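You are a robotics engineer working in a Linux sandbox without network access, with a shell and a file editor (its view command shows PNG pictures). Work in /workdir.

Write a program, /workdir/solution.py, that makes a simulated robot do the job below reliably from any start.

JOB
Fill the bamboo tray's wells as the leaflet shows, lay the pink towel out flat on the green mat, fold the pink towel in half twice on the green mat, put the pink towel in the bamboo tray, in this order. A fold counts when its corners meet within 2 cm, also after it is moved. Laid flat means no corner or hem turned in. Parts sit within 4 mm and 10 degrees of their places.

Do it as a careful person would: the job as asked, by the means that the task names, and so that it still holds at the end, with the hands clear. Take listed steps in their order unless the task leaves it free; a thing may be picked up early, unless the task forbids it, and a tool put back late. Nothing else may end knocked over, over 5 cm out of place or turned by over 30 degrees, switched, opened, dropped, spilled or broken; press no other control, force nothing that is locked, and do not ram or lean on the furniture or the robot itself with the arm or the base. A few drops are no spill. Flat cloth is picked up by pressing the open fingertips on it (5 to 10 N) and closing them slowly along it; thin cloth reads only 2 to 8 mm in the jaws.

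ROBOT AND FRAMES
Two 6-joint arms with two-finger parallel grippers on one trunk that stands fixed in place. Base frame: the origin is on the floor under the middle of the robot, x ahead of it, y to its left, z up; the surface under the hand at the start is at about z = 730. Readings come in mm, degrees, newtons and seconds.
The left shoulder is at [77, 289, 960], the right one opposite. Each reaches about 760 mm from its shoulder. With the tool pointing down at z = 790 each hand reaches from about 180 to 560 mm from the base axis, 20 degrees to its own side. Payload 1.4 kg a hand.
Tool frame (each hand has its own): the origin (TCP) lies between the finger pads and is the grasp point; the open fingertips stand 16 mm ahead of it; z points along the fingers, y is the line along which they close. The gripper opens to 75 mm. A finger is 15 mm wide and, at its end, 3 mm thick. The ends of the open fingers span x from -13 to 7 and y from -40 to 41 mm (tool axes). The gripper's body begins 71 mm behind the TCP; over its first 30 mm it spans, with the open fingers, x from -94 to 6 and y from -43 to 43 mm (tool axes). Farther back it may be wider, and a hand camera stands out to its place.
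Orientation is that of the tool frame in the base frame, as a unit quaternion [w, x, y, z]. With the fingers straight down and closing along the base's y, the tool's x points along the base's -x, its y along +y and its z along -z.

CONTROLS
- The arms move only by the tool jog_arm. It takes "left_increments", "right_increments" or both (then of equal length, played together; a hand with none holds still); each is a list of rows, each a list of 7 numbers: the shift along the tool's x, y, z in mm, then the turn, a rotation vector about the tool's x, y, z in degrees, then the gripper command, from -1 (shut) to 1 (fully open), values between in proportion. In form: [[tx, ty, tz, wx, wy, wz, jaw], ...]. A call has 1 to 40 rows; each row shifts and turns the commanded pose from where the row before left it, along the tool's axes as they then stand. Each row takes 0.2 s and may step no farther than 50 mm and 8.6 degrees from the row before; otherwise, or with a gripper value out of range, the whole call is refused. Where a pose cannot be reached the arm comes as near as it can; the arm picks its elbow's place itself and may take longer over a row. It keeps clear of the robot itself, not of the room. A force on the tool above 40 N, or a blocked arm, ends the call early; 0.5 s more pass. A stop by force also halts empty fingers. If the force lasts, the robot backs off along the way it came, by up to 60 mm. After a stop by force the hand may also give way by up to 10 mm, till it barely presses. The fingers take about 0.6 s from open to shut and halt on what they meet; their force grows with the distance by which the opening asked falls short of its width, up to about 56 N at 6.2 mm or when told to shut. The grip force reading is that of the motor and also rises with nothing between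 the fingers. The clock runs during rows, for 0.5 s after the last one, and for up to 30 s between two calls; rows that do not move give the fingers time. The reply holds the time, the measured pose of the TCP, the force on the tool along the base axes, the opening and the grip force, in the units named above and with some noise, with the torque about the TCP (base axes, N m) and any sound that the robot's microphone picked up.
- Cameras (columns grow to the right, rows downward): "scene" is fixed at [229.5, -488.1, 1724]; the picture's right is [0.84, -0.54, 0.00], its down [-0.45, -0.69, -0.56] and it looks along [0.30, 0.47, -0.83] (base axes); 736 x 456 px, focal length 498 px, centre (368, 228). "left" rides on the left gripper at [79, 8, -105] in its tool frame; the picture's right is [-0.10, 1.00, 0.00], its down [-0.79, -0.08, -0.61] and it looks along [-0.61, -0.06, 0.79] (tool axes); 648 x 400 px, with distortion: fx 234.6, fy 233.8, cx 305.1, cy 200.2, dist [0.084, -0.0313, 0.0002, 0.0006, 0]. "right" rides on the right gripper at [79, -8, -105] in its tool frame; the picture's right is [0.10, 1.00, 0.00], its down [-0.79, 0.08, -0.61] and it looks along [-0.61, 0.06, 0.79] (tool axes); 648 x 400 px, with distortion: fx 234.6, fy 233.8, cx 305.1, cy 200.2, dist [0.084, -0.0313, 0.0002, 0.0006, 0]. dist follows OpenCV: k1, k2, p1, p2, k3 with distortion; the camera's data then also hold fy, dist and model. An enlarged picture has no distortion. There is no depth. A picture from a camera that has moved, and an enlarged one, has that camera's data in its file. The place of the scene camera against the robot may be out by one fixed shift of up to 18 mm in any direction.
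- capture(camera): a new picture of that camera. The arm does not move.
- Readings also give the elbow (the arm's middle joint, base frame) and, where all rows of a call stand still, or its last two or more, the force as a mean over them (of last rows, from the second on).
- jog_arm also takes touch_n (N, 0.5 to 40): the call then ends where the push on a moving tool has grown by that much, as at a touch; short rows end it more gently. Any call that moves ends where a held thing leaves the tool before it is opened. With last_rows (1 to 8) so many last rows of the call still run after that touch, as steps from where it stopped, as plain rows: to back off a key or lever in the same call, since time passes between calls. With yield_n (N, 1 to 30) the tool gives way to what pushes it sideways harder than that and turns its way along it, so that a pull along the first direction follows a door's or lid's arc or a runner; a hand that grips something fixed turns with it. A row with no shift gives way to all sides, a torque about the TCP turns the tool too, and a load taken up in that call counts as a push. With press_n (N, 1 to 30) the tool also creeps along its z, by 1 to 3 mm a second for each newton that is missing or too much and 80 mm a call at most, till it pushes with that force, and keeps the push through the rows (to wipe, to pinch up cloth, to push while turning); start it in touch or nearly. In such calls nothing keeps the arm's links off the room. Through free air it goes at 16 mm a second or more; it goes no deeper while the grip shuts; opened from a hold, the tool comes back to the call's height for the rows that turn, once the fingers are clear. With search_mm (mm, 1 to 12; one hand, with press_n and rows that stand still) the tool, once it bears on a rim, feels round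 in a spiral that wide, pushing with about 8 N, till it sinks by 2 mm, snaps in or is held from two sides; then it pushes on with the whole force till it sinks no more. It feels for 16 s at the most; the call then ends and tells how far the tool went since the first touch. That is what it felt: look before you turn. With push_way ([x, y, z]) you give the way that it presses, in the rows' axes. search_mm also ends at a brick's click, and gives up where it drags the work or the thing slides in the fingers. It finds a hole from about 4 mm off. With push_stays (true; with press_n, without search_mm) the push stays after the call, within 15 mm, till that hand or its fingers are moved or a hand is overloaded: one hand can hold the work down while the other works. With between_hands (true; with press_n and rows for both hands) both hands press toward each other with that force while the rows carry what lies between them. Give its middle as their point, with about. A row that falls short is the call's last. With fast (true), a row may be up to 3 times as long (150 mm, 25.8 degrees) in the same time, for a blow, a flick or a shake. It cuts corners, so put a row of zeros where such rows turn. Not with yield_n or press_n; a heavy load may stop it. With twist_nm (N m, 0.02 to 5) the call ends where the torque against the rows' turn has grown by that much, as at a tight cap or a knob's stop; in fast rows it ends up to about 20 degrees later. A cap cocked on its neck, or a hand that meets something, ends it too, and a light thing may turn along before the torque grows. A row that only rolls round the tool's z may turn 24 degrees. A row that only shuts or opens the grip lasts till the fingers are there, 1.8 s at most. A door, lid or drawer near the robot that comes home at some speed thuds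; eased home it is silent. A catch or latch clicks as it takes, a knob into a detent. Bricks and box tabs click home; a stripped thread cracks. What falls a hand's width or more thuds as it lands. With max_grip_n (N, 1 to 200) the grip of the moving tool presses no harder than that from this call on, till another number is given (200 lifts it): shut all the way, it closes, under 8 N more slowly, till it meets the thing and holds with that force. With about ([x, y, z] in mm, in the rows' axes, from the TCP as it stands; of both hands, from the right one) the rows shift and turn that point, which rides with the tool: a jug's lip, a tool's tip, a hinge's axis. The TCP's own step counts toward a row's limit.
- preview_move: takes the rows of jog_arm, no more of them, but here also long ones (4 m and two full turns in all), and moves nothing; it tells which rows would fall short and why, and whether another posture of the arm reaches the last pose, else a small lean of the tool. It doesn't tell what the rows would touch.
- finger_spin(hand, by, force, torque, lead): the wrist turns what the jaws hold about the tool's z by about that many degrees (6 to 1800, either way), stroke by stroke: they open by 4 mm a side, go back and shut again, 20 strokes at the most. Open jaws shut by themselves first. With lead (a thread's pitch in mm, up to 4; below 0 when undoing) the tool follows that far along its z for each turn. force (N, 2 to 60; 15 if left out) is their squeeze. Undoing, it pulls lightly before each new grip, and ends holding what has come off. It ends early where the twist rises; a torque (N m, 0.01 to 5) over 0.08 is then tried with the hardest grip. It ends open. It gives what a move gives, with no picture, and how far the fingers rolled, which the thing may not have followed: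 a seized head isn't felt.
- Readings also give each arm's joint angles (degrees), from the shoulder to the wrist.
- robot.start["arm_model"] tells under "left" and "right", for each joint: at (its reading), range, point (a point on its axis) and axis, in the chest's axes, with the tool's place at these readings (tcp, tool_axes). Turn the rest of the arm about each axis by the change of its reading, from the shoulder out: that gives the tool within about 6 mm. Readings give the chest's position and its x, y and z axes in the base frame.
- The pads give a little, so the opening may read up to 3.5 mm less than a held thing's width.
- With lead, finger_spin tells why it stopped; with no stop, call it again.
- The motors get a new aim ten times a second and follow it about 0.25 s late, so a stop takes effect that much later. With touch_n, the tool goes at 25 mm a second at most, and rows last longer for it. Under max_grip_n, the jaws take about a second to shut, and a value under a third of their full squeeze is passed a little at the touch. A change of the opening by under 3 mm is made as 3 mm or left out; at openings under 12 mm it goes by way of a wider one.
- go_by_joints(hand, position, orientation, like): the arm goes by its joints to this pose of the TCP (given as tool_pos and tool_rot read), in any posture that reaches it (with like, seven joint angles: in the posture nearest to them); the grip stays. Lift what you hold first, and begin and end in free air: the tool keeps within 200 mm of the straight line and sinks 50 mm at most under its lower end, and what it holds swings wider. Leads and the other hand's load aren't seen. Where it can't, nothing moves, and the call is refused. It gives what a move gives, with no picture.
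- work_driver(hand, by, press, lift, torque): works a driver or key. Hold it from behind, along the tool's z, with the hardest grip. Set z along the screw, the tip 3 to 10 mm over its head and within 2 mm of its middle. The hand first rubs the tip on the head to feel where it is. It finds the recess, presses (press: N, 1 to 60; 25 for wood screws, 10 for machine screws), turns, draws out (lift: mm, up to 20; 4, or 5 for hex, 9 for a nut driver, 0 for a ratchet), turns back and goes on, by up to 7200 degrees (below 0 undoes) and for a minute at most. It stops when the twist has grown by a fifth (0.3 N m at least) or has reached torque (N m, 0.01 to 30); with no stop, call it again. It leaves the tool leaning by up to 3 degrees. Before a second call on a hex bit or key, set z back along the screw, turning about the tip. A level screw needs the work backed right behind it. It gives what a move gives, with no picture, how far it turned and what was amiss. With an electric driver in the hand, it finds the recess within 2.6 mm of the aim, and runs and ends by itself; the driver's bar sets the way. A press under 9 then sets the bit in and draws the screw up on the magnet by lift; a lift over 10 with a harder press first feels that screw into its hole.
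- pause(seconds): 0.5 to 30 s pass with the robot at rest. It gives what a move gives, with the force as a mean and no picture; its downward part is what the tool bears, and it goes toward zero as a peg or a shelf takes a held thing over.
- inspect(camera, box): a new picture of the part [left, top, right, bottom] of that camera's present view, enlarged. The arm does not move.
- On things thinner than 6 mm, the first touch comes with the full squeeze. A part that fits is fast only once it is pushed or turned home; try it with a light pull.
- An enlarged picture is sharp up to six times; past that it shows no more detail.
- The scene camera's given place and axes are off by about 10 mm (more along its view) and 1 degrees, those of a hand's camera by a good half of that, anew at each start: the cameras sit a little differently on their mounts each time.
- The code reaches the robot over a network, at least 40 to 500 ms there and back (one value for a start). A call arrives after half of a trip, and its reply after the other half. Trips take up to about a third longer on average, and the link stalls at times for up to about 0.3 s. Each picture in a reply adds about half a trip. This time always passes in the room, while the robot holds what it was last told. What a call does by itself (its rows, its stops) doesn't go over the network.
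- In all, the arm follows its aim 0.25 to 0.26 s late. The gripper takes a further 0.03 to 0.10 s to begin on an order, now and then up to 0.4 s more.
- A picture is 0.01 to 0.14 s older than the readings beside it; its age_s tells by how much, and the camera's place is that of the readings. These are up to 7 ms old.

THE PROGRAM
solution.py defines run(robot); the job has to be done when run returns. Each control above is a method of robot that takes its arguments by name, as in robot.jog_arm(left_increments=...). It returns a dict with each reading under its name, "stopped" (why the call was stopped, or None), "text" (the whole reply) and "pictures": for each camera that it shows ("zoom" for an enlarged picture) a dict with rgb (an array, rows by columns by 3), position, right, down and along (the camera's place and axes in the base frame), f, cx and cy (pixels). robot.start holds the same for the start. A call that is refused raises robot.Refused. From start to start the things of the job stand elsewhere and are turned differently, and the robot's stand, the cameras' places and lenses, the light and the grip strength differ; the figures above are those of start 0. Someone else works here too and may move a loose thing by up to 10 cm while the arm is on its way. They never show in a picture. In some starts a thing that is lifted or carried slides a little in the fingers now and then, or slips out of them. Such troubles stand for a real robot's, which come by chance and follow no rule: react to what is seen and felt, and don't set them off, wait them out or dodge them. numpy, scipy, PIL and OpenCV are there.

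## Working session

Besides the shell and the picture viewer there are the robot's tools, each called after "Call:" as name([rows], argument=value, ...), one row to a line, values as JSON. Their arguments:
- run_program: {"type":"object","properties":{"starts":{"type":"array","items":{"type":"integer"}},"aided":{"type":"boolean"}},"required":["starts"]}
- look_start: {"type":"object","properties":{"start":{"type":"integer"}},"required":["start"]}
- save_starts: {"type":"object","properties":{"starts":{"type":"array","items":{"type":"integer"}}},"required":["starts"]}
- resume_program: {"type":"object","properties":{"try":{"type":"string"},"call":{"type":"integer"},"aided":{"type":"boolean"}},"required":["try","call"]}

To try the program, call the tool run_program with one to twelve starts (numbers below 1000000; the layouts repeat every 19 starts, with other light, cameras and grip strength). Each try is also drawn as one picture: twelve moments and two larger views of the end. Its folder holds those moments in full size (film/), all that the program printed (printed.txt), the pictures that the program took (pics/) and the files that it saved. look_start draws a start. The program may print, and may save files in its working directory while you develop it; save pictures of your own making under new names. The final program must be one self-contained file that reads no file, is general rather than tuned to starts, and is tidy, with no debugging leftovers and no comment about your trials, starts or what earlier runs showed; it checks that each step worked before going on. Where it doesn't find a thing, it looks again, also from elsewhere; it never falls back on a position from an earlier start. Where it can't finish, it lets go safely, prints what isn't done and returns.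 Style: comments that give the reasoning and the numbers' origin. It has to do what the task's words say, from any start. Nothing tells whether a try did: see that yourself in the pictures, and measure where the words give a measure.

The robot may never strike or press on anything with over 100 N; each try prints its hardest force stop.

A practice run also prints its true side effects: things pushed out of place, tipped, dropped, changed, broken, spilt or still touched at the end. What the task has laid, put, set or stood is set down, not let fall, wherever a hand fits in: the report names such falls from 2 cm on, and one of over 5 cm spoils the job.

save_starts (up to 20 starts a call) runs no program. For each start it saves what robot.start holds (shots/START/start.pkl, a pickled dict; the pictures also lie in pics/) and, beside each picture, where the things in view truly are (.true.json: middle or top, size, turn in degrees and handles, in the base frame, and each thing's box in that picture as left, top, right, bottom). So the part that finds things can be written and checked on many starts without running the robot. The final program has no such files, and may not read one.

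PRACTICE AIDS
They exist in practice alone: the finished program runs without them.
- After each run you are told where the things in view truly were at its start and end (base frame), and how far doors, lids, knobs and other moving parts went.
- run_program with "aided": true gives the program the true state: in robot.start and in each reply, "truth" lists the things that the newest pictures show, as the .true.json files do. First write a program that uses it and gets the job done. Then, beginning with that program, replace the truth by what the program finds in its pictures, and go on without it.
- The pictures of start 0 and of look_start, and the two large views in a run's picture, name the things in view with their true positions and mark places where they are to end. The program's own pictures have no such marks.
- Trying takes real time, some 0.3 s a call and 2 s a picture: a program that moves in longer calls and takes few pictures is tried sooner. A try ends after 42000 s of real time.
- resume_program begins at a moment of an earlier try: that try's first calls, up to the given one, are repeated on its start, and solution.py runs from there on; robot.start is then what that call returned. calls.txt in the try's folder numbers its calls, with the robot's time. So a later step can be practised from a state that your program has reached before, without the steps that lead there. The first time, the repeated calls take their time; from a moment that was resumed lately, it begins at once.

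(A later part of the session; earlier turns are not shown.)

Call:
run_program(starts=[143,145,147,148,150,152,153,156,157,158,159,160], aided=true)

```text
start 143: the program ran to its end; ended at 1628 s after 828 calls; force stops 0; side effects: none; picture: runs/109_start143/film.png
truly, at the start (base frame, mm): base coat bottle middle [385.0, -305.0, 772.0], turned -90.0 degrees; colour coat bottle middle [320.0, -255.0, 772.0], turned -90.0 degrees; gloss coat bottle middle [255.0, -205.0, 772.0], turned -90.0 degrees; nail oil bottle middle [390.0, -205.0, 772.0], turned -90.0 degrees; sanding block middle [250.0, -303.0, 772.0], turned -90.0 degrees; pink towel middle [464.0, 267.0, 753.0], its own corners [[515.0, 359.0, 733.0], [412.0, 275.0, 733.0], [356.0, 193.0, 733.0], [628.0, 304.0, 733.0]], 31% lying open; green mat top [460.0, 65.0, 730.0], turned 90.0 degrees; bamboo tray top [323.0, -255.0, 735.0], turned -90.0 degrees; bamboo tray middle [350.0, -255.0, 743.0], turned -90.0 degrees; swatch stick middle [424.0, -468.0, 748.0], turned 89.0 degrees; leaflet middle [680.0, 59.0, 863.0], turned -105.0 degrees; swatch stick middle [458.0, -468.0, 748.0], turned 90.0 degrees; swatch stick middle [491.0, -468.0, 748.0], turned 91.0 degrees
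truly, at the end (base frame, mm): base coat bottle middle [485.0, -178.0, 775.0], turned -90.0 degrees; colour coat bottle middle [486.0, -218.0, 775.0], turned -90.0 degrees; gloss coat bottle middle [486.0, -258.0, 775.0], turned -90.0 degrees; nail oil bottle middle [487.0, -297.0, 775.0], turned -90.0 degrees; sanding block middle [486.0, -334.0, 775.0], turned -91.0 degrees; pink towel middle [339.0, 224.0, 742.0], its own corners [[287.0, 311.0, 752.0], [282.0, 330.0, 733.0], [278.0, 329.0, 738.0], [282.0, 331.0, 753.0]], 27% lying open; green mat top [460.0, 65.0, 730.0], turned 90.0 degrees; bamboo tray top [324.0, -255.0, 735.0], turned -90.0 degrees; swatch stick middle [424.0, -468.0, 748.0], turned 89.0 degrees; bamboo tray middle [350.0, -255.0, 743.0], turned -90.0 degrees; swatch stick middle [458.0, -468.0, 748.0], turned 90.0 degrees; swatch stick middle [491.0, -468.0, 748.0], turned 91.0 degrees; stick rest middle [510.0, -470.0, 737.0], turned -90.0 degrees; swatch stick middle [529.0, -468.0, 748.0], turned 89.0 degrees; swatch stick middle [563.0, -468.0, 748.0], turned 90.0 degrees; swatch stick middle [596.0, -468.0, 748.0], turned 91.0 degrees
DONE at move 7 gate 14.4 true 18.867962264113206
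DONE at move 14 gate 17.1 true 16.0312195418814
EXC SystemError('enough')

start 145: the program ran to its end; ended at 1491 s after 806 calls; force stops 0; side effects: none; picture: runs/109_start145/film.png
truly, at the start (base frame, mm): base coat bottle middle [448.0, -383.0, 772.0], turned -88.0 degrees; colour coat bottle middle [381.0, -336.0, 772.0], turned -88.0 degrees; gloss coat bottle middle [314.0, -289.0, 772.0], turned -88.0 degrees; nail oil bottle middle [449.0, -283.0, 772.0], turned -88.0 degrees; sanding block middle [313.0, -387.0, 772.0], turned -88.0 degrees; pink towel middle [432.0, 149.0, 752.0], its own corners [[500.0, 236.0, 733.0], [386.0, 165.0, 733.0], [324.0, 109.0, 734.0], [585.0, 154.0, 733.0]], 28% lying open; green mat top [510.0, -35.0, 730.0], turned 90.0 degrees; bamboo tray top [385.0, -336.0, 735.0], turned -88.0 degrees; swatch stick middle [474.0, -568.0, 748.0], turned 89.0 degrees; bamboo tray middle [411.0, -335.0, 743.0], turned -88.0 degrees; swatch stick middle [508.0, -568.0, 748.0], turned 90.0 degrees; swatch stick middle [542.0, -568.0, 748.0], turned 91.0 degrees; stick rest middle [560.0, -570.0, 737.0], turned -90.0 degrees; swatch stick middle [579.0, -568.0, 748.0], turned 89.0 degrees; swatch stick middle [613.0, -568.0, 748.0], turned 90.0 degrees
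truly, at the end (base frame, mm): base coat bottle middle [543.0, -252.0, 775.0], turned -88.0 degrees; colour coat bottle middle [545.0, -292.0, 775.0], turned -87.0 degrees; gloss coat bottle middle [546.0, -331.0, 775.0], turned -88.0 degrees; nail oil bottle middle [550.0, -372.0, 775.0], turned -88.0 degrees; sanding block middle [550.0, -409.0, 775.0], turned -88.0 degrees; pink towel middle [384.0, -326.0, 747.0], its own corners [[492.0, -266.0, 749.0], [487.0, -265.0, 745.0], [482.0, -269.0, 738.0], [477.0, -273.0, 759.0]], 26% lying open; green mat top [510.0, -35.0, 730.0], turned 90.0 degrees; bamboo tray top [385.0, -336.0, 735.0], turned -88.0 degrees; bamboo tray middle [411.0, -335.0, 743.0], turned -88.0 degrees; swatch stick middle [474.0, -568.0, 748.0], turned 89.0 degrees; swatch stick middle [508.0, -568.0, 748.0], turned 90.0 degrees; swatch stick middle [542.0, -568.0, 748.0], turned 91.0 degrees; stick rest middle [560.0, -570.0, 737.0], turned -90.0 degrees; swatch stick middle [579.0, -568.0, 748.0], turned 89.0 degrees
DONE at move 23 gate 17.6 true 16.55294535724685
The job is done.

start 147: the program ran to its end; ended at 1857 s after 909 calls; force stops 0; side effects: none; picture: runs/109_start147/film.png
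truly, at the start (base frame, mm): base coat bottle middle [435.0, -205.0, 772.0], turned -90.0 degrees; colour coat bottle middle [370.0, -155.0, 772.0], turned -90.0 degrees; gloss coat bottle middle [305.0, -105.0, 772.0], turned -90.0 degrees; nail oil bottle middle [440.0, -105.0, 772.0], turned -90.0 degrees; sanding block middle [300.0, -203.0, 772.0], turned -90.0 degrees; pink towel middle [470.0, 363.0, 754.0], its own corners [[526.0, 454.0, 733.0], [417.0, 374.0, 733.0], [367.0, 295.0, 733.0], [621.0, 391.0, 733.0]], 28% lying open; green mat top [510.0, 165.0, 730.0], turned 90.0 degrees; bamboo tray top [374.0, -155.0, 735.0], turned -90.0 degrees; swatch stick middle [474.0, -368.0, 748.0], turned 89.0 degrees; swatch stick middle [508.0, -368.0, 748.0], turned 90.0 degrees; swatch stick middle [542.0, -368.0, 748.0], turned 91.0 degrees; stick rest middle [560.0, -370.0, 737.0], turned -90.0 degrees; swatch stick middle [579.0, -368.0, 748.0], turned 89.0 degrees; fan stand middle [525.0, -585.0, 762.0], turned -90.0 degrees; bamboo tray middle [400.0, -155.0, 743.0], turned -90.0 degrees; swatch stick middle [613.0, -368.0, 748.0], turned 90.0 degrees
truly, at the end (base frame, mm): base coat bottle middle [537.0, -76.0, 775.0], turned -90.0 degrees; colour coat bottle middle [537.0, -117.0, 775.0], turned -91.0 degrees; gloss coat bottle middle [537.0, -157.0, 775.0], turned -90.0 degrees; nail oil bottle middle [535.0, -197.0, 775.0], turned -90.0 degrees; sanding block middle [536.0, -236.0, 775.0], turned -90.0 degrees; pink towel middle [371.0, -160.0, 748.0], its own corners [[459.0, -89.0, 758.0], [473.0, -97.0, 738.0], [463.0, -112.0, 743.0], [472.0, -94.0, 750.0]], 26% lying open; green mat top [510.0, 165.0, 730.0], turned 90.0 degrees;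 bamboo tray top [374.0, -155.0, 735.0], turned -90.0 degrees; swatch stick middle [474.0, -368.0, 748.0], turned 89.0 degrees; swatch stick middle [508.0, -368.0, 748.0], turned 90.0 degrees; swatch stick middle [542.0, -368.0, 748.0], turned 91.0 degrees; bamboo tray middle [400.0, -155.0, 743.0], turned -90.0 degrees; stick rest middle [560.0, -370.0, 737.0], turned -90.0 degrees; swatch stick middle [579.0, -368.0, 748.0], turned 89.0 degrees; fan stand middle [525.0, -585.0, 762.0], turned -90.0 degrees; swatch stick middle [613.0, -368.0, 748.0], turned 90.0 degrees
DONE at move 7 gate 16.5 true 17.08800749063506
DONE at move 28 gate 13.7 true 23.345235059857504
The job is done.

start 148: the program ran to its end; ended at 1581 s after 749 calls; force stops 0; side effects: none; picture: runs/109_start148/film.png
truly, at the start (base frame, mm): base coat bottle middle [435.0, -405.0, 772.0], turned -90.0 degrees; colour coat bottle middle [370.0, -355.0, 772.0], turned -90.0 degrees; gloss coat bottle middle [305.0, -305.0, 772.0], turned -90.0 degrees; nail oil bottle middle [440.0, -305.0, 772.0], turned -90.0 degrees; sanding block middle [300.0, -403.0, 772.0], turned -90.0 degrees; pink towel middle [484.0, 207.0, 755.0], its own corners [[554.0, 289.0, 733.0], [438.0, 221.0, 733.0], [368.0, 155.0, 733.0], [627.0, 228.0, 733.0]], 26% lying open; green mat top [510.0, -35.0, 730.0], turned 90.0 degrees; bamboo tray top [374.0, -355.0, 735.0], turned -90.0 degrees; bamboo tray middle [400.0, -355.0, 743.0], turned -90.0 degrees; swatch stick middle [474.0, -568.0, 748.0], turned 89.0 degrees; swatch stick middle [508.0, -568.0, 748.0], turned 90.0 degrees; swatch stick middle [542.0, -568.0, 748.0], turned 91.0 degrees
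truly, at the end (base frame, mm): base coat bottle middle [537.0, -278.0, 775.0], turned -90.0 degrees; colour coat bottle middle [537.0, -317.0, 775.0], turned -90.0 degrees; gloss coat bottle middle [537.0, -357.0, 775.0], turned -90.0 degrees; nail oil bottle middle [537.0, -397.0, 775.0], turned -90.0 degrees; sanding block middle [535.0, -435.0, 775.0], turned -89.0 degrees; pink towel middle [368.0, -356.0, 747.0], its own corners [[463.0, -293.0, 738.0], [460.0, -294.0, 758.0], [472.0, -300.0, 748.0], [474.0, -294.0, 742.0]], 25% lying open; green mat top [510.0, -35.0, 730.0], turned 90.0 degrees; bamboo tray top [373.0, -355.0, 735.0], turned -90.0 degrees; bamboo tray middle [400.0, -355.0, 743.0], turned -90.0 degrees; swatch stick middle [474.0, -568.0, 748.0], turned 89.0 degrees; swatch stick middle [508.0, -568.0, 748.0], turned 90.0 degrees; swatch stick middle [542.0, -568.0, 748.0], turned 91.0 degrees; stick rest middle [560.0, -570.0, 737.0], turned -90.0 degrees; swatch stick middle [579.0, -568.0, 748.0], turned 89.0 degrees
DONE at move 8 gate 13.3 true 13.152946437965905
DONE at move 25 gate 14.3 true 14.0
The job is done.

start 150: the program ran to its end; ended at 1685 s after 875 calls; force stops 0; side effects: none; picture: runs/109_start150/film.png
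truly, at the start (base frame, mm): base coat bottle middle [485.0, -355.0, 772.0], turned -90.0 degrees; colour coat bottle middle [420.0, -305.0, 772.0], turned -90.0 degrees; gloss coat bottle middle [355.0, -255.0, 772.0], turned -90.0 degrees; nail oil bottle middle [490.0, -255.0, 772.0], turned -90.0 degrees; sanding block middle [350.0, -353.0, 772.0], turned -90.0 degrees; pink towel middle [507.0, 227.0, 752.0], its own corners [[587.0, 304.0, 733.0], [468.0, 242.0, 732.0], [396.0, 168.0, 733.0], [655.0, 241.0, 733.0]], 28% lying open; green mat top [560.0, 15.0, 730.0], turned 90.0 degrees; bamboo tray top [423.0, -305.0, 735.0], turned -90.0 degrees; bamboo tray middle [450.0, -305.0, 743.0], turned -90.0 degrees; swatch stick middle [524.0, -518.0, 748.0], turned 89.0 degrees; swatch stick middle [558.0, -518.0, 748.0], turned 90.0 degrees; swatch stick middle [591.0, -518.0, 748.0], turned 91.0 degrees; swatch stick middle [629.0, -518.0, 748.0], turned 89.0 degrees
truly, at the end (base frame, mm): base coat bottle middle [585.0, -228.0, 775.0], turned -90.0 degrees; colour coat bottle middle [587.0, -267.0, 775.0], turned -90.0 degrees; gloss coat bottle middle [585.0, -307.0, 775.0], turned -90.0 degrees; nail oil bottle middle [586.0, -346.0, 775.0], turned -90.0 degrees; sanding block middle [586.0, -385.0, 775.0], turned -90.0 degrees; pink towel middle [427.0, 147.0, 733.0], its own corners [[553.0, -62.0, 733.0], [558.0, 354.0, 733.0], [288.0, 345.0, 733.0], [283.0, -52.0, 733.0]], 97% lying open; green mat top [560.0, 15.0, 730.0], turned 90.0 degrees; bamboo tray top [423.0, -305.0, 735.0], turned -90.0 degrees; bamboo tray middle [450.0, -305.0, 743.0], turned -90.0 degrees; swatch stick middle [524.0, -518.0, 748.0], turned 89.0 degrees; swatch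 stick middle [558.0, -518.0, 748.0], turned 90.0 degrees; swatch stick middle [591.0, -518.0, 748.0], turned 91.0 degrees
DONE at move 7 gate 14.4 true 18.439088914585774
DONE at move 18 gate 14.2 true 17.029386365926403
Not done: the towel is not folded and in the tray (the towel does not come to lie as it should).

start 152: the program ran to its end; ended at 1670 s after 870 calls; force stops 0; side effects: none; picture: runs/109_start152/film.png
truly, at the start (base frame, mm): base coat bottle middle [485.0, -305.0, 772.0], turned -90.0 degrees; colour coat bottle middle [420.0, -255.0, 772.0], turned -90.0 degrees; gloss coat bottle middle [355.0, -205.0, 772.0], turned -90.0 degrees; nail oil bottle middle [490.0, -205.0, 772.0], turned -90.0 degrees; sanding block middle [350.0, -303.0, 772.0], turned -90.0 degrees; pink towel middle [453.0, 240.0, 753.0], its own corners [[498.0, 336.0, 733.0], [398.0, 247.0, 733.0], [351.0, 171.0, 733.0], [616.0, 284.0, 733.0]], 30% lying open; green mat top [560.0, 65.0, 730.0], turned 90.0 degrees; bamboo tray top [423.0, -255.0, 735.0], turned -90.0 degrees; swatch stick middle [524.0, -468.0, 748.0], turned 89.0 degrees; swatch stick middle [558.0, -468.0, 748.0], turned 90.0 degrees; bamboo tray middle [450.0, -255.0, 743.0], turned -90.0 degrees; swatch stick middle [591.0, -468.0, 748.0], turned 91.0 degrees
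truly, at the end (base frame, mm): base coat bottle middle [587.0, -178.0, 775.0], turned -89.0 degrees; colour coat bottle middle [586.0, -217.0, 775.0], turned -90.0 degrees; gloss coat bottle middle [587.0, -257.0, 775.0], turned -90.0 degrees; nail oil bottle middle [587.0, -297.0, 775.0], turned -90.0 degrees; sanding block middle [586.0, -335.0, 775.0], turned -90.0 degrees; pink towel middle [342.0, 212.0, 743.0], its own corners [[343.0, -29.0, 754.0], [418.0, 323.0, 733.0], [333.0, 395.0, 733.0], [390.0, 229.0, 758.0]], 34% lying open; green mat top [560.0, 65.0, 730.0], turned 90.0 degrees; bamboo tray top [424.0, -255.0, 735.0], turned -90.0 degrees; swatch stick middle [524.0, -468.0, 748.0], turned 89.0 degrees; bamboo tray middle [450.0, -255.0, 743.0], turned -90.0 degrees; swatch stick middle [558.0, -468.0, 748.0], turned 90.0 degrees; swatch stick middle [591.0, -468.0, 748.0], turned 91.0 degrees; stick rest middle [610.0, -470.0, 737.0], turned -90.0 degrees; swatch stick middle [629.0, -468.0, 748.0], turned 89.0 degrees
A move was broken off (the way is out of the right arm's reach); the next look shows what has come of it.
DONE at move 13 gate 13.3 true 19.235384061671343
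Not done: the towel is not folded and in the tray (the towel does not come to lie as it should).

start 153: the program ran to its end; ended at 1762 s after 799 calls; force stops 0; side effects: none; picture: runs/109_start153/film.png
truly, at the start (base frame, mm): base coat bottle middle [385.0, -205.0, 772.0], turned -90.0 degrees; colour coat bottle middle [320.0, -155.0, 772.0], turned -90.0 degrees; gloss coat bottle middle [255.0, -105.0, 772.0], turned -90.0 degrees; nail oil bottle middle [390.0, -105.0, 772.0], turned -90.0 degrees; sanding block middle [250.0, -203.0, 772.0], turned -90.0 degrees; pink towel middle [406.0, 389.0, 754.0], its own corners [[463.0, 478.0, 733.0], [352.0, 400.0, 733.0], [303.0, 321.0, 733.0], [552.0, 417.0, 733.0]], 27% lying open; green mat top [460.0, 165.0, 730.0], turned 90.0 degrees; bamboo tray top [324.0, -155.0, 735.0], turned -90.0 degrees; swatch stick middle [424.0, -368.0, 748.0], turned 89.0 degrees; swatch stick middle [458.0, -368.0, 748.0], turned 90.0 degrees; swatch stick middle [492.0, -368.0, 748.0], turned 91.0 degrees; stick rest middle [510.0, -370.0, 737.0], turned -90.0 degrees; swatch stick middle [529.0, -368.0, 748.0], turned 89.0 degrees; fan stand middle [475.0, -585.0, 762.0], turned -90.0 degrees; bamboo tray middle [350.0, -155.0, 743.0], turned -90.0 degrees; swatch stick middle [563.0, -368.0, 748.0], turned 90.0 degrees
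truly, at the end (base frame, mm): base coat bottle middle [487.0, -77.0, 775.0], turned -91.0 degrees; colour coat bottle middle [486.0, -118.0, 775.0], turned -90.0 degrees; gloss coat bottle middle [487.0, -158.0, 775.0], turned -90.0 degrees; nail oil bottle middle [485.0, -197.0, 775.0], turned -90.0 degrees; sanding block middle [486.0, -235.0, 775.0], turned -89.0 degrees; pink towel middle [355.0, 293.0, 743.0], its own corners [[294.0, 386.0, 747.0], [300.0, 399.0, 736.0], [289.0, 390.0, 739.0], [324.0, 410.0, 742.0]], 27% lying open; green mat top [460.0, 165.0, 730.0], turned 90.0 degrees; bamboo tray top [324.0, -155.0, 735.0], turned -90.0 degrees; swatch stick middle [424.0, -368.0, 748.0], turned 89.0 degrees; swatch stick middle [458.0, -368.0, 748.0], turned 90.0 degrees; swatch stick middle [492.0, -368.0, 748.0], turned 91.0 degrees; stick rest middle [510.0, -370.0, 737.0], turned -90.0 degrees; swatch stick middle [529.0, -368.0, 748.0], turned 89.0 degrees; bamboo tray middle [350.0, -155.0, 743.0], turned -90.0 degrees; fan stand middle [475.0, -585.0, 762.0], turned -90.0 degrees; swatch stick middle [563.0, -368.0, 748.0], turned 90.0 degrees
DONE at move 16 gate 16.0 true 20.12461179749811
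EXC SystemError('enough')

start 156: the program ran to its end; ended at 1919 s after 1026 calls; force stops 0; side effects: none; picture: runs/109_start156/film.png
truly, at the start (base frame, mm): base coat bottle middle [378.0, -283.0, 772.0], turned -175.0 degrees; colour coat bottle middle [422.0, -214.0, 772.0], turned -175.0 degrees; gloss coat bottle middle [466.0, -145.0, 772.0], turned -175.0 degrees; nail oil bottle middle [478.0, -279.0, 772.0], turned -175.0 degrees; sanding block middle [368.0, -149.0, 772.0], turned -175.0 degrees; pink towel middle [493.0, 240.0, 751.0], its own corners [[572.0, 317.0, 733.0], [453.0, 256.0, 732.0], [382.0, 179.0, 733.0], [642.0, 247.0, 733.0]], 29% lying open; green mat top [510.0, 15.0, 730.0], turned 90.0 degrees; bamboo tray top [423.0, -218.0, 735.0], turned -175.0 degrees; swatch stick middle [474.0, -518.0, 748.0], turned 89.0 degrees; swatch stick middle [508.0, -518.0, 748.0], turned 90.0 degrees; bamboo tray middle [425.0, -244.0, 743.0], turned -175.0 degrees; swatch stick middle [541.0, -518.0, 748.0], turned 91.0 degrees; stick rest middle [560.0, -520.0, 737.0], turned -90.0 degrees; swatch stick middle [579.0, -518.0, 748.0], turned 89.0 degrees; leaflet middle [724.0, 47.0, 863.0], turned -103.0 degrees
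truly, at the end (base frame, mm): base coat bottle middle [516.0, -373.0, 775.0], turned -175.0 degrees; colour coat bottle middle [476.0, -377.0, 775.0], turned -175.0 degrees; gloss coat bottle middle [435.0, -380.0, 775.0], turned -175.0 degrees; nail oil bottle middle [396.0, -384.0, 775.0], turned -176.0 degrees; sanding block middle [357.0, -387.0, 775.0], turned -175.0 degrees; pink towel middle [349.0, 266.0, 742.0], its own corners [[287.0, 367.0, 737.0], [288.0, 375.0, 746.0], [292.0, 357.0, 756.0], [300.0, 370.0, 733.0]], 26% lying open; green mat top [510.0, 15.0, 730.0], turned 90.0 degrees; bamboo tray top [423.0, -218.0, 735.0], turned -175.0 degrees; bamboo tray middle [425.0, -244.0, 743.0], turned -175.0 degrees; swatch stick middle [474.0, -518.0, 748.0], turned 89.0 degrees; swatch stick middle [508.0, -518.0, 748.0], turned 90.0 degrees; swatch stick middle [541.0, -518.0, 748.0], turned 91.0 degrees; stick rest middle [560.0, -520.0, 737.0], turned -90.0 degrees; swatch stick middle [579.0, -518.0, 748.0], turned 89.0 degrees; swatch stick middle [613.0, -518.0, 748.0], turned 90.0 degrees
Not done: the towel is not folded and in the tray (the towel does not come to lie as it should).

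start 157: the program ran to its end; ended at 1788 s after 904 calls; force stops 0; side effects: none; picture: runs/109_start157/film.png
truly, at the start (base frame, mm): base coat bottle middle [461.0, -335.0, 772.0], turned -175.0 degrees; colour coat bottle middle [506.0, -266.0, 772.0], turned -175.0 degrees; gloss coat bottle middle [550.0, -197.0, 772.0], turned -175.0 degrees; nail oil bottle middle [561.0, -332.0, 772.0], turned -175.0 degrees; sanding block middle [452.0, -200.0, 772.0], turned -175.0 degrees; pink towel middle [548.0, 156.0, 753.0], its own corners [[587.0, 258.0, 733.0], [492.0, 160.0, 733.0], [445.0, 90.0, 733.0], [692.0, 205.0, 734.0]], 28% lying open; green mat top [560.0, -35.0, 730.0], turned 90.0 degrees; bamboo tray top [506.0, -270.0, 735.0], turned -175.0 degrees; swatch stick middle [524.0, -568.0, 748.0], turned 89.0 degrees; bamboo tray middle [508.0, -296.0, 743.0], turned -175.0 degrees; swatch stick middle [558.0, -568.0, 748.0], turned 90.0 degrees; swatch stick middle [591.0, -568.0, 748.0], turned 91.0 degrees; stick rest middle [610.0, -570.0, 737.0], turned -90.0 degrees
truly, at the end (base frame, mm): base coat bottle middle [596.0, -426.0, 775.0], turned -176.0 degrees; colour coat bottle middle [558.0, -429.0, 775.0], turned -175.0 degrees; gloss coat bottle middle [516.0, -432.0, 775.0], turned -177.0 degrees; nail oil bottle middle [478.0, -435.0, 775.0], turned -176.0 degrees; sanding block middle [440.0, -438.0, 775.0], turned -175.0 degrees; pink towel middle [374.0, 245.0, 742.0], its own corners [[313.0, 335.0, 754.0], [320.0, 349.0, 733.0], [314.0, 348.0, 738.0], [312.0, 352.0, 747.0]], 26% lying open; green mat top [560.0, -35.0, 730.0], turned 90.0 degrees; bamboo tray top [506.0, -270.0, 735.0],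 turned -175.0 degrees; bamboo tray middle [508.0, -296.0, 743.0], turned -175.0 degrees; swatch stick middle [524.0, -568.0, 748.0], turned 89.0 degrees; swatch stick middle [558.0, -568.0, 748.0], turned 90.0 degrees; swatch stick middle [591.0, -568.0, 748.0], turned 91.0 degrees
DONE at move 7 gate 14.2 true 12.649110640673518
Not done: the towel is not folded and in the tray (the towel does not come to lie as it should).

start 158: the program ran to its end; ended at 2149 s after 928 calls; force stops 0; side effects: none; picture: runs/109_start158/film.png
truly, at the start (base frame, mm): base coat bottle middle [535.0, -405.0, 772.0], turned -90.0 degrees; colour coat bottle middle [470.0, -355.0, 772.0], turned -90.0 degrees; gloss coat bottle middle [405.0, -305.0, 772.0], turned -90.0 degrees; nail oil bottle middle [540.0, -305.0, 772.0], turned -90.0 degrees; sanding block middle [400.0, -403.0, 772.0], turned -90.0 degrees; pink towel middle [584.0, 148.0, 753.0], its own corners [[656.0, 228.0, 733.0], [540.0, 166.0, 733.0], [472.0, 119.0, 733.0], [735.0, 155.0, 733.0]], 28% lying open; green mat top [610.0, -35.0, 730.0], turned 90.0 degrees; bamboo tray top [473.0, -355.0, 735.0], turned -90.0 degrees; swatch stick middle [574.0, -568.0, 748.0], turned 89.0 degrees; swatch stick middle [608.0, -568.0, 748.0], turned 90.0 degrees; bamboo tray middle [500.0, -355.0, 743.0], turned -90.0 degrees; swatch stick middle [641.0, -568.0, 748.0], turned 91.0 degrees; stick rest middle [660.0, -570.0, 737.0], turned -90.0 degrees
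truly, at the end (base frame, mm): base coat bottle middle [636.0, -278.0, 775.0], turned -90.0 degrees; colour coat bottle middle [635.0, -318.0, 775.0], turned -90.0 degrees; gloss coat bottle middle [635.0, -357.0, 775.0], turned -90.0 degrees; nail oil bottle middle [637.0, -396.0, 775.0], turned -91.0 degrees; sanding block middle [636.0, -435.0, 775.0], turned -90.0 degrees; pink towel middle [396.0, 120.0, 741.0], its own corners [[368.0, -97.0, 734.0], [507.0, 150.0, 733.0], [343.0, 348.0, 747.0], [332.0, -45.0, 740.0]], 47% lying open; green mat top [610.0, -35.0, 730.0], turned 90.0 degrees; bamboo tray top [473.0, -355.0, 735.0], turned -90.0 degrees; bamboo tray middle [500.0, -355.0, 743.0], turned -90.0 degrees; swatch stick middle [574.0, -568.0, 748.0], turned 89.0 degrees
Not done: the towel is not folded and in the tray (the towel does not come to lie as it should).

start 159: the program ran to its end; ended at 1768 s after 910 calls; force stops 0; side effects: none; picture: runs/109_start159/film.png
truly, at the start (base frame, mm): base coat bottle middle [501.0, -246.0, 772.0], turned -76.0 degrees; colour coat bottle middle [426.0, -213.0, 772.0], turned -76.0 degrees; gloss coat bottle middle [351.0, -181.0, 772.0], turned -76.0 degrees; nail oil bottle middle [481.0, -147.0, 772.0], turned -76.0 degrees; sanding block middle [370.0, -277.0, 772.0], turned -76.0 degrees; pink towel middle [501.0, 300.0, 754.0], its own corners [[580.0, 366.0, 733.0], [452.0, 322.0, 733.0], [381.0, 274.0, 733.0], [647.0, 277.0, 737.0]], 26% lying open; green mat top [560.0, 65.0, 730.0], turned 90.0 degrees; bamboo tray top [429.0, -212.0, 735.0], turned -76.0 degrees; swatch stick middle [524.0, -468.0, 748.0], turned 89.0 degrees; swatch stick middle [558.0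, -468.0, 748.0], turned 90.0 degrees; swatch stick middle [592.0, -468.0, 748.0], turned 91.0 degrees; bamboo tray middle [455.0, -206.0, 743.0], turned -76.0 degrees; stick rest middle [610.0, -470.0, 737.0], turned -90.0 degrees; swatch stick middle [629.0, -468.0, 748.0], turned 89.0 degrees; fan stand middle [575.0, -685.0, 762.0], turned -90.0 degrees
truly, at the end (base frame, mm): base coat bottle middle [568.0, -96.0, 775.0], turned -75.0 degrees; colour coat bottle middle [578.0, -136.0, 775.0], turned -76.0 degrees; gloss coat bottle middle [587.0, -175.0, 775.0], turned -76.0 degrees; nail oil bottle middle [598.0, -212.0, 775.0], turned -76.0 degrees; sanding block middle [607.0, -250.0, 775.0], turned -75.0 degrees; pink towel middle [496.0, 193.0, 739.0], its own corners [[375.0, 100.0, 733.0], [457.0, 316.0, 733.0], [342.0, 304.0, 733.0], [528.0, -24.0, 736.0]], 52% lying open; green mat top [560.0, 65.0, 730.0], turned 90.0 degrees; bamboo tray top [429.0, -212.0, 735.0], turned -76.0 degrees; swatch stick middle [524.0, -468.0, 748.0], turned 89.0 degrees; swatch stick middle [558.0, -468.0, 748.0], turned 90.0 degrees; bamboo tray middle [455.0, -206.0, 743.0], turned -76.0 degrees; swatch stick middle [592.0, -468.0, 748.0], turned 91.0 degrees; stick rest middle [610.0, -470.0, 737.0], turned -90.0 degrees
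DONE at move 7 gate 16.6 true 21.095023109728988
DONE at move 17 gate 15.6 true 16.401219466856727
Not done: the towel is not folded and in the tray (the towel does not come to lie as it should).

start 160: the program ran to its end; ended at 1958 s after 836 calls; force stops 0; side effects: none; picture: runs/109_start160/film.png
truly, at the start (base frame, mm): base coat bottle middle [435.0, -128.0, 772.0], turned 161.0 degrees; colour coat bottle middle [504.0, -83.0, 772.0], turned 161.0 degrees; gloss coat bottle middle [572.0, -37.0, 772.0], turned 161.0 degrees; nail oil bottle middle [528.0, -165.0, 772.0], turned 161.0 degrees; sanding block middle [481.0, -1.0, 772.0], turned 161.0 degrees; pink towel middle [535.0, 327.0, 752.0], its own corners [[610.0, 407.0, 733.0], [486.0, 353.0, 734.0], [418.0, 314.0, 733.0], [691.0, 312.0, 734.0]], 29% lying open; green mat top [560.0, 115.0, 730.0], turned 90.0 degrees; bamboo tray top [503.0, -86.0, 735.0], turned 161.0 degrees; swatch stick middle [524.0, -418.0, 748.0], turned 89.0 degrees; swatch stick middle [558.0, -418.0, 748.0], turned 90.0 degrees; swatch stick middle [591.0, -418.0, 748.0], turned 91.0 degrees; stick rest middle [610.0, -420.0, 737.0], turned -90.0 degrees; swatch stick middle [629.0, -418.0, 748.0], turned 89.0 degrees; bamboo tray middle [494.0, -111.0, 743.0], turned 161.0 degrees; fan stand middle [575.0, -635.0, 762.0], turned -90.0 degrees; swatch stick middle [663.0, -418.0, 748.0], turned 90.0 degrees
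truly, at the end (base frame, mm): base coat bottle middle [525.0, -266.0, 775.0], turned 161.0 degrees; colour coat bottle middle [486.0, -253.0, 775.0], turned 161.0 degrees; gloss coat bottle middle [448.0, -240.0, 775.0], turned 161.0 degrees; nail oil bottle middle [411.0, -226.0, 775.0], turned 162.0 degrees; sanding block middle [374.0, -214.0, 775.0], turned 161.0 degrees; pink towel middle [411.0, 320.0, 740.0], its own corners [[395.0, 216.0, 733.0], [469.0, 417.0, 733.0], [325.0, 524.0, 733.0], [362.0, 117.0, 733.0]], 47% lying open; green mat top [560.0, 115.0, 730.0], turned 90.0 degrees; bamboo tray top [503.0, -86.0, 735.0], turned 161.0 degrees; swatch stick middle [524.0, -418.0, 748.0], turned 89.0 degrees; swatch stick middle [558.0, -418.0, 748.0], turned 90.0 degrees; swatch stick middle [591.0, -418.0, 748.0], turned 91.0 degrees; bamboo tray middle [494.0, -111.0, 743.0], turned 161.0 degrees; stick rest middle [610.0, -420.0, 737.0], turned -90.0 degrees; swatch stick middle [629.0, -418.0, 748.0], turned 89.0 degrees
Not done: the towel is not folded and in the tray (the towel does not come to lie as it should).
```

```bash
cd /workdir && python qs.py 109
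```

```text
9_143 35 T 54 O 115* |F 5,-8 7,-6 d8 |U 4,-8 5,-8 -9,-5 m14 g15.3 |B 4,-7 5,-9 -15,-8 m20 |T 6,-10 6,-13 -10,-16 m19 g14.4 [DONE] ||undo3.6 43 I 65 O 111* |F 3,-8 5,-3 d4 |U 2,-9 3,-9 -12,-9 m15 g15.1 |B 2,-8 2,-9 -17,-8 m19 |T -4,-7 -2,-5 -16,1 m16 g17.1 [DONE] ||undo4.2 59 I(27,75) 60 60 H 42 O 60 O(27,100) 70 I 89 I 91 O 115* |F 3,-9 -1,-5 d19 |U -1,-4 -19,5 1,0 m21 g21.4
9_145 33 T 59 O 107 O 113* |F 2,-5 5,-6 d11 |U 1,-5 -83,-1 -70,-6 m84 g30.6 ||undo4.0 48 I 113* |F 3,-9 0,-4 d15 |U -1,-4 8,-2 -10,4 m19 g20.2 ||undo5.3 54 I 67 O 69 I 113* |F 0,-4 4,-8 d16 |U 0,-4 8,-1 -9,1 m17 g19.1 ||undo3.7 63 I 101 O 115* |F 4,-6 1,-3 d14 |U 1,-4 9,1 -6,5 m16 g17.0 |B 0,-4 8,2 -12,2 m20 |T 5,-4 10,-3 -5,4 m17 g17.6 [DONE]
9_147 32 T 63 O 116* |F 3,-6 3,-5 d8 |U 1,-7 9,-2 -7,0 m16 g16.9 |B 2,-7 9,-3 -9,-2 m18 |T 6,-7 11,-4 -5,-9 m17 g16.5 [DONE] fetch 39 O(27,50) 63 O(100,100)slip 30 T 50 H 49 I 52 O 71 I 55 O 100 O 108 I 112* |F 1,-9 32,25 d7 |U 1,-9 -30,29 -3,-11 m49 g5.5 g5.6 g4.7 g6.4 ||undo4.3 49 I 102 O 107 I 114* |F -27,15 1,-6 d11 |U -25,16 10,3 -7,3 m37 g17.4 |B -26,16 6,0 -13,0 m36 |T -9,15 -1,-3 -14,-7 m23 g13.7 [DONE]
9_148 29 T 60 O 109 108* |F 3,-5 9,-7 d4 |U 3,-5 -5,-6 -8,3 m14 g15.0 |B 1,-5 -7,-6 -17,0 m18 |T 13,-2 9,-1 0,-1 m13 g13.3 [DONE] fetch 30 fetch 33 fetch 29 fetch 32 fetch 32 fetch 46 H 48 O 56 H 43 O 60 O(100,100) 60 I 101 O 112* |F -1,-3 5,-4 d12 |U -2,-4 0,7 -13,8 m16 g17.5 |B -2,-4 -1,5 -16,7 m18 |T 11,1 9,7 -3,1 m14 g14.3 [DONE]
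9_150 33 T 69 O 114* |F 2,-5 3,-5 d10 |U 1,-4 7,-5 -9,-3 m16 g16.6 |B 1,-5 6,-7 -12,-6 m18 |T 11,-4 10,-14 -3,-16 m18 g14.4 [DONE] ||undo3.8 37 I 88 O 114* |F -2,-9 2,-8 d14 |U -2,-7 8,-1 -14,3 m22 g21.9 ||undo4.0 52 I 114* |F 2,-11 1,-7 d9 |U 2,-10 7,-9 -10,-5 m17 g18.7 |B 3,-10 8,-9 -13,-8 m21 |T 9,-9 13,-11 0,-13 m17 g14.2 [DONE] fetch 28 fetch 27 fetch 28 fetch 37 T 49 H 43 H 44 I 72 I 68 O 114 I
9_152 35 T 59 O 109 I 114* |F -1,-8 1,-7 d20 |U -1,-8 1,-5 -19,1 m21 g23.6 ||undo3.4 53 I 109 ! 112* |F 2,-8 1,-9 d8 |U 1,-9 4,-12 -12,-10 m16 g16.5 |B 1,-9 4,-12 -14,-11 m18 |T 13,-6 10,-13 -4,-15 m19 g13.3 [DONE] ||undo3.4 47 I 84 O 112* |F 0,-8 3,-3 d20 |U -1,-8 -3,-11 -17,-9 m19 g18.0 |B -1,-8 -5,-12 -19,-10 m22 |T 4,-4 -5,-17 -22,-21 m31 g28.3 ||undo3.0 46 I 54 H 39 O 50 H 46 I 90 I(27,100) 112 Oslip 50 H
9_153 31 T 58 O 116* |F 3,-8 3,-7 d5 |U 3,-8 11,-2 -5,-2 m16 g17.6 |B 2,-8 10,-5 -8,-4 m18 |T -5,-7 16,-4 1,1 m21 g20.7 ||undo3.6 44 I 63 H 51 H 63 O 114* |F 3,-3 0,-9 d11 |U 21,-4 0,-8 9,-6 m22 g13.7 |B 20,-6 0,-8 3,-10 m21 |T 1,-5 18,-9 5,-2 m20 g16.0 [DONE] fetch 40 H 48 O 67 O(100,100) 68 I 98 O 111 111* |F -4,25 -3,-8 d11 |U -10,-10 12,23 -13,-5 m40 g26.4
9_156 33 T 61 O 111 O 115* |F 1,-8 3,-5 d18 |U 1,-8 7,-5 -16,-2 m23 g24.6 ||undo3.6 63 I 87 O(27,50) 101 I 114 O 112* |F 1,-9 5,-10 I 115* |F -1,-11 2,-4 d18 |U -2,-10 11,-6 -12,-4 m23 g23.1 ||undo3.6 50 I 113* |F 6,-7 1,-9 d21 |U 1,-8 9,-2 -10,1 m19 g20.1 T 30 H 53 O 113 I 115 116 I 103 O 100 I 114* |F 4,-10 -3,-13 d22 |U -3,-13 5,-12 -13,-8 m18
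9_157 34 T 56 O 112* |F 3,-7 6,-5 d2 |U 2,-7 5,-1 -10,-1 m15 g15.9 |B 2,-7 5,-2 -12,-2 m17 |T 8,-2 6,-2 -4,1 m13 g14.2 [DONE] ||undo3.8 63 H 40 O 68 O(27,100) 84 I 115* |F -4,-11 -1,-6 d17 |U -4,-10 1,-9 -18,-7 m19 g21.6 ||undo3.8 54 I 114* |F 0,-3 -3,-9 d20 |U -2,-8 3,-10 -14,-8 m17 g17.4 |B -3,-9 2,-12 -17,-11 m20 |T 9,-2 6,-12 -10,-11 m21 g20.6 fetch 54 H 42 H 49 O 72 H 54 I 69 O 115* |F -2,-6 2,-3 d9 |U -1,-6 3,-8 -14,-7 m17
9_158 32 T 55 O(50,27) 111 I 111* |F 0,-12 3,-6 d20 |U -1,-12 2,-7 -17,-4 m19 g19.0 ||undo3.4 43 O 78 I 113* |F 1,-4 1,-13 d18 |U 1,-12 18,-9 -3,-8 m21 g21.8 ||undo2.8 45 I 71 I 75 O 81 H 45 I 83 I(27,100) 108 I 114 I 113* |F -1,-11 4,-13 d14 |U 0,-11 10,-6 -9,2 m21 g19.3 ||undo3.6 48 I 80 O 113* |F -1,-3 3,-9 d12 |U -1,-2 -34,0 -70,10 m71 g0.9 g1.9 g1.1 g2.8 ||undo3.6 47 I
9_159 30 T 65 O 116* |F 2,-5 4,-4 d20 |U 1,-5 7,-5 -6,-5 m13 g14.4 |B 1,-5 6,-6 -8,-7 m14 |T 8,-2 8,-10 -7,-17 m21 g16.6 [DONE] fetch 32 T 31 H 46 I 44 O 90 I 112* |F -2,-13 4,-9 d7 |U -2,-12 7,-4 -8,0 m16 g16.2 |B -3,-13 6,-6 -11,-3 m17 |T -6,-15 7,-6 -5,-1 m16 g15.6 [DONE] ||undo3.7 39 I(27,75) 59 O 115* |F 3,-5 -1,-10 d18 |U 0,-10 6,-2 -7,4 m16 g19.1 ||undo2.2 48 O 70 I 69 I(27,100) 61 H 61 O 68 O(100,100)
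9_160 35 T 62 O 114 I 115* |F -2,-11 -1,-7 d17 |U -2,-12 1,-12 -21,-7 m22 g23.1 ||undo3.4 41 I 114* |F 5,-5 2,-15 d9 |U 2,-14 -8,-17 5,-18 m19 g14.6 |B 3,-14 -10,-19 6,-19 m21 |T 7,-12 1,-21 -12,-25 m27 g21.9 fetch 27 fetch 30 fetch 29 fetch rim 29 fetch 29 fetch 28 fetch 29 fetch 29 fetch 21 T 30 H 28 H 54 O 83 I(27,50) 112* |F -1,-12 -4,-15 d14 |U -5,-15 3,-7 -14,0 m18 g21.5 ||undo3.7
```

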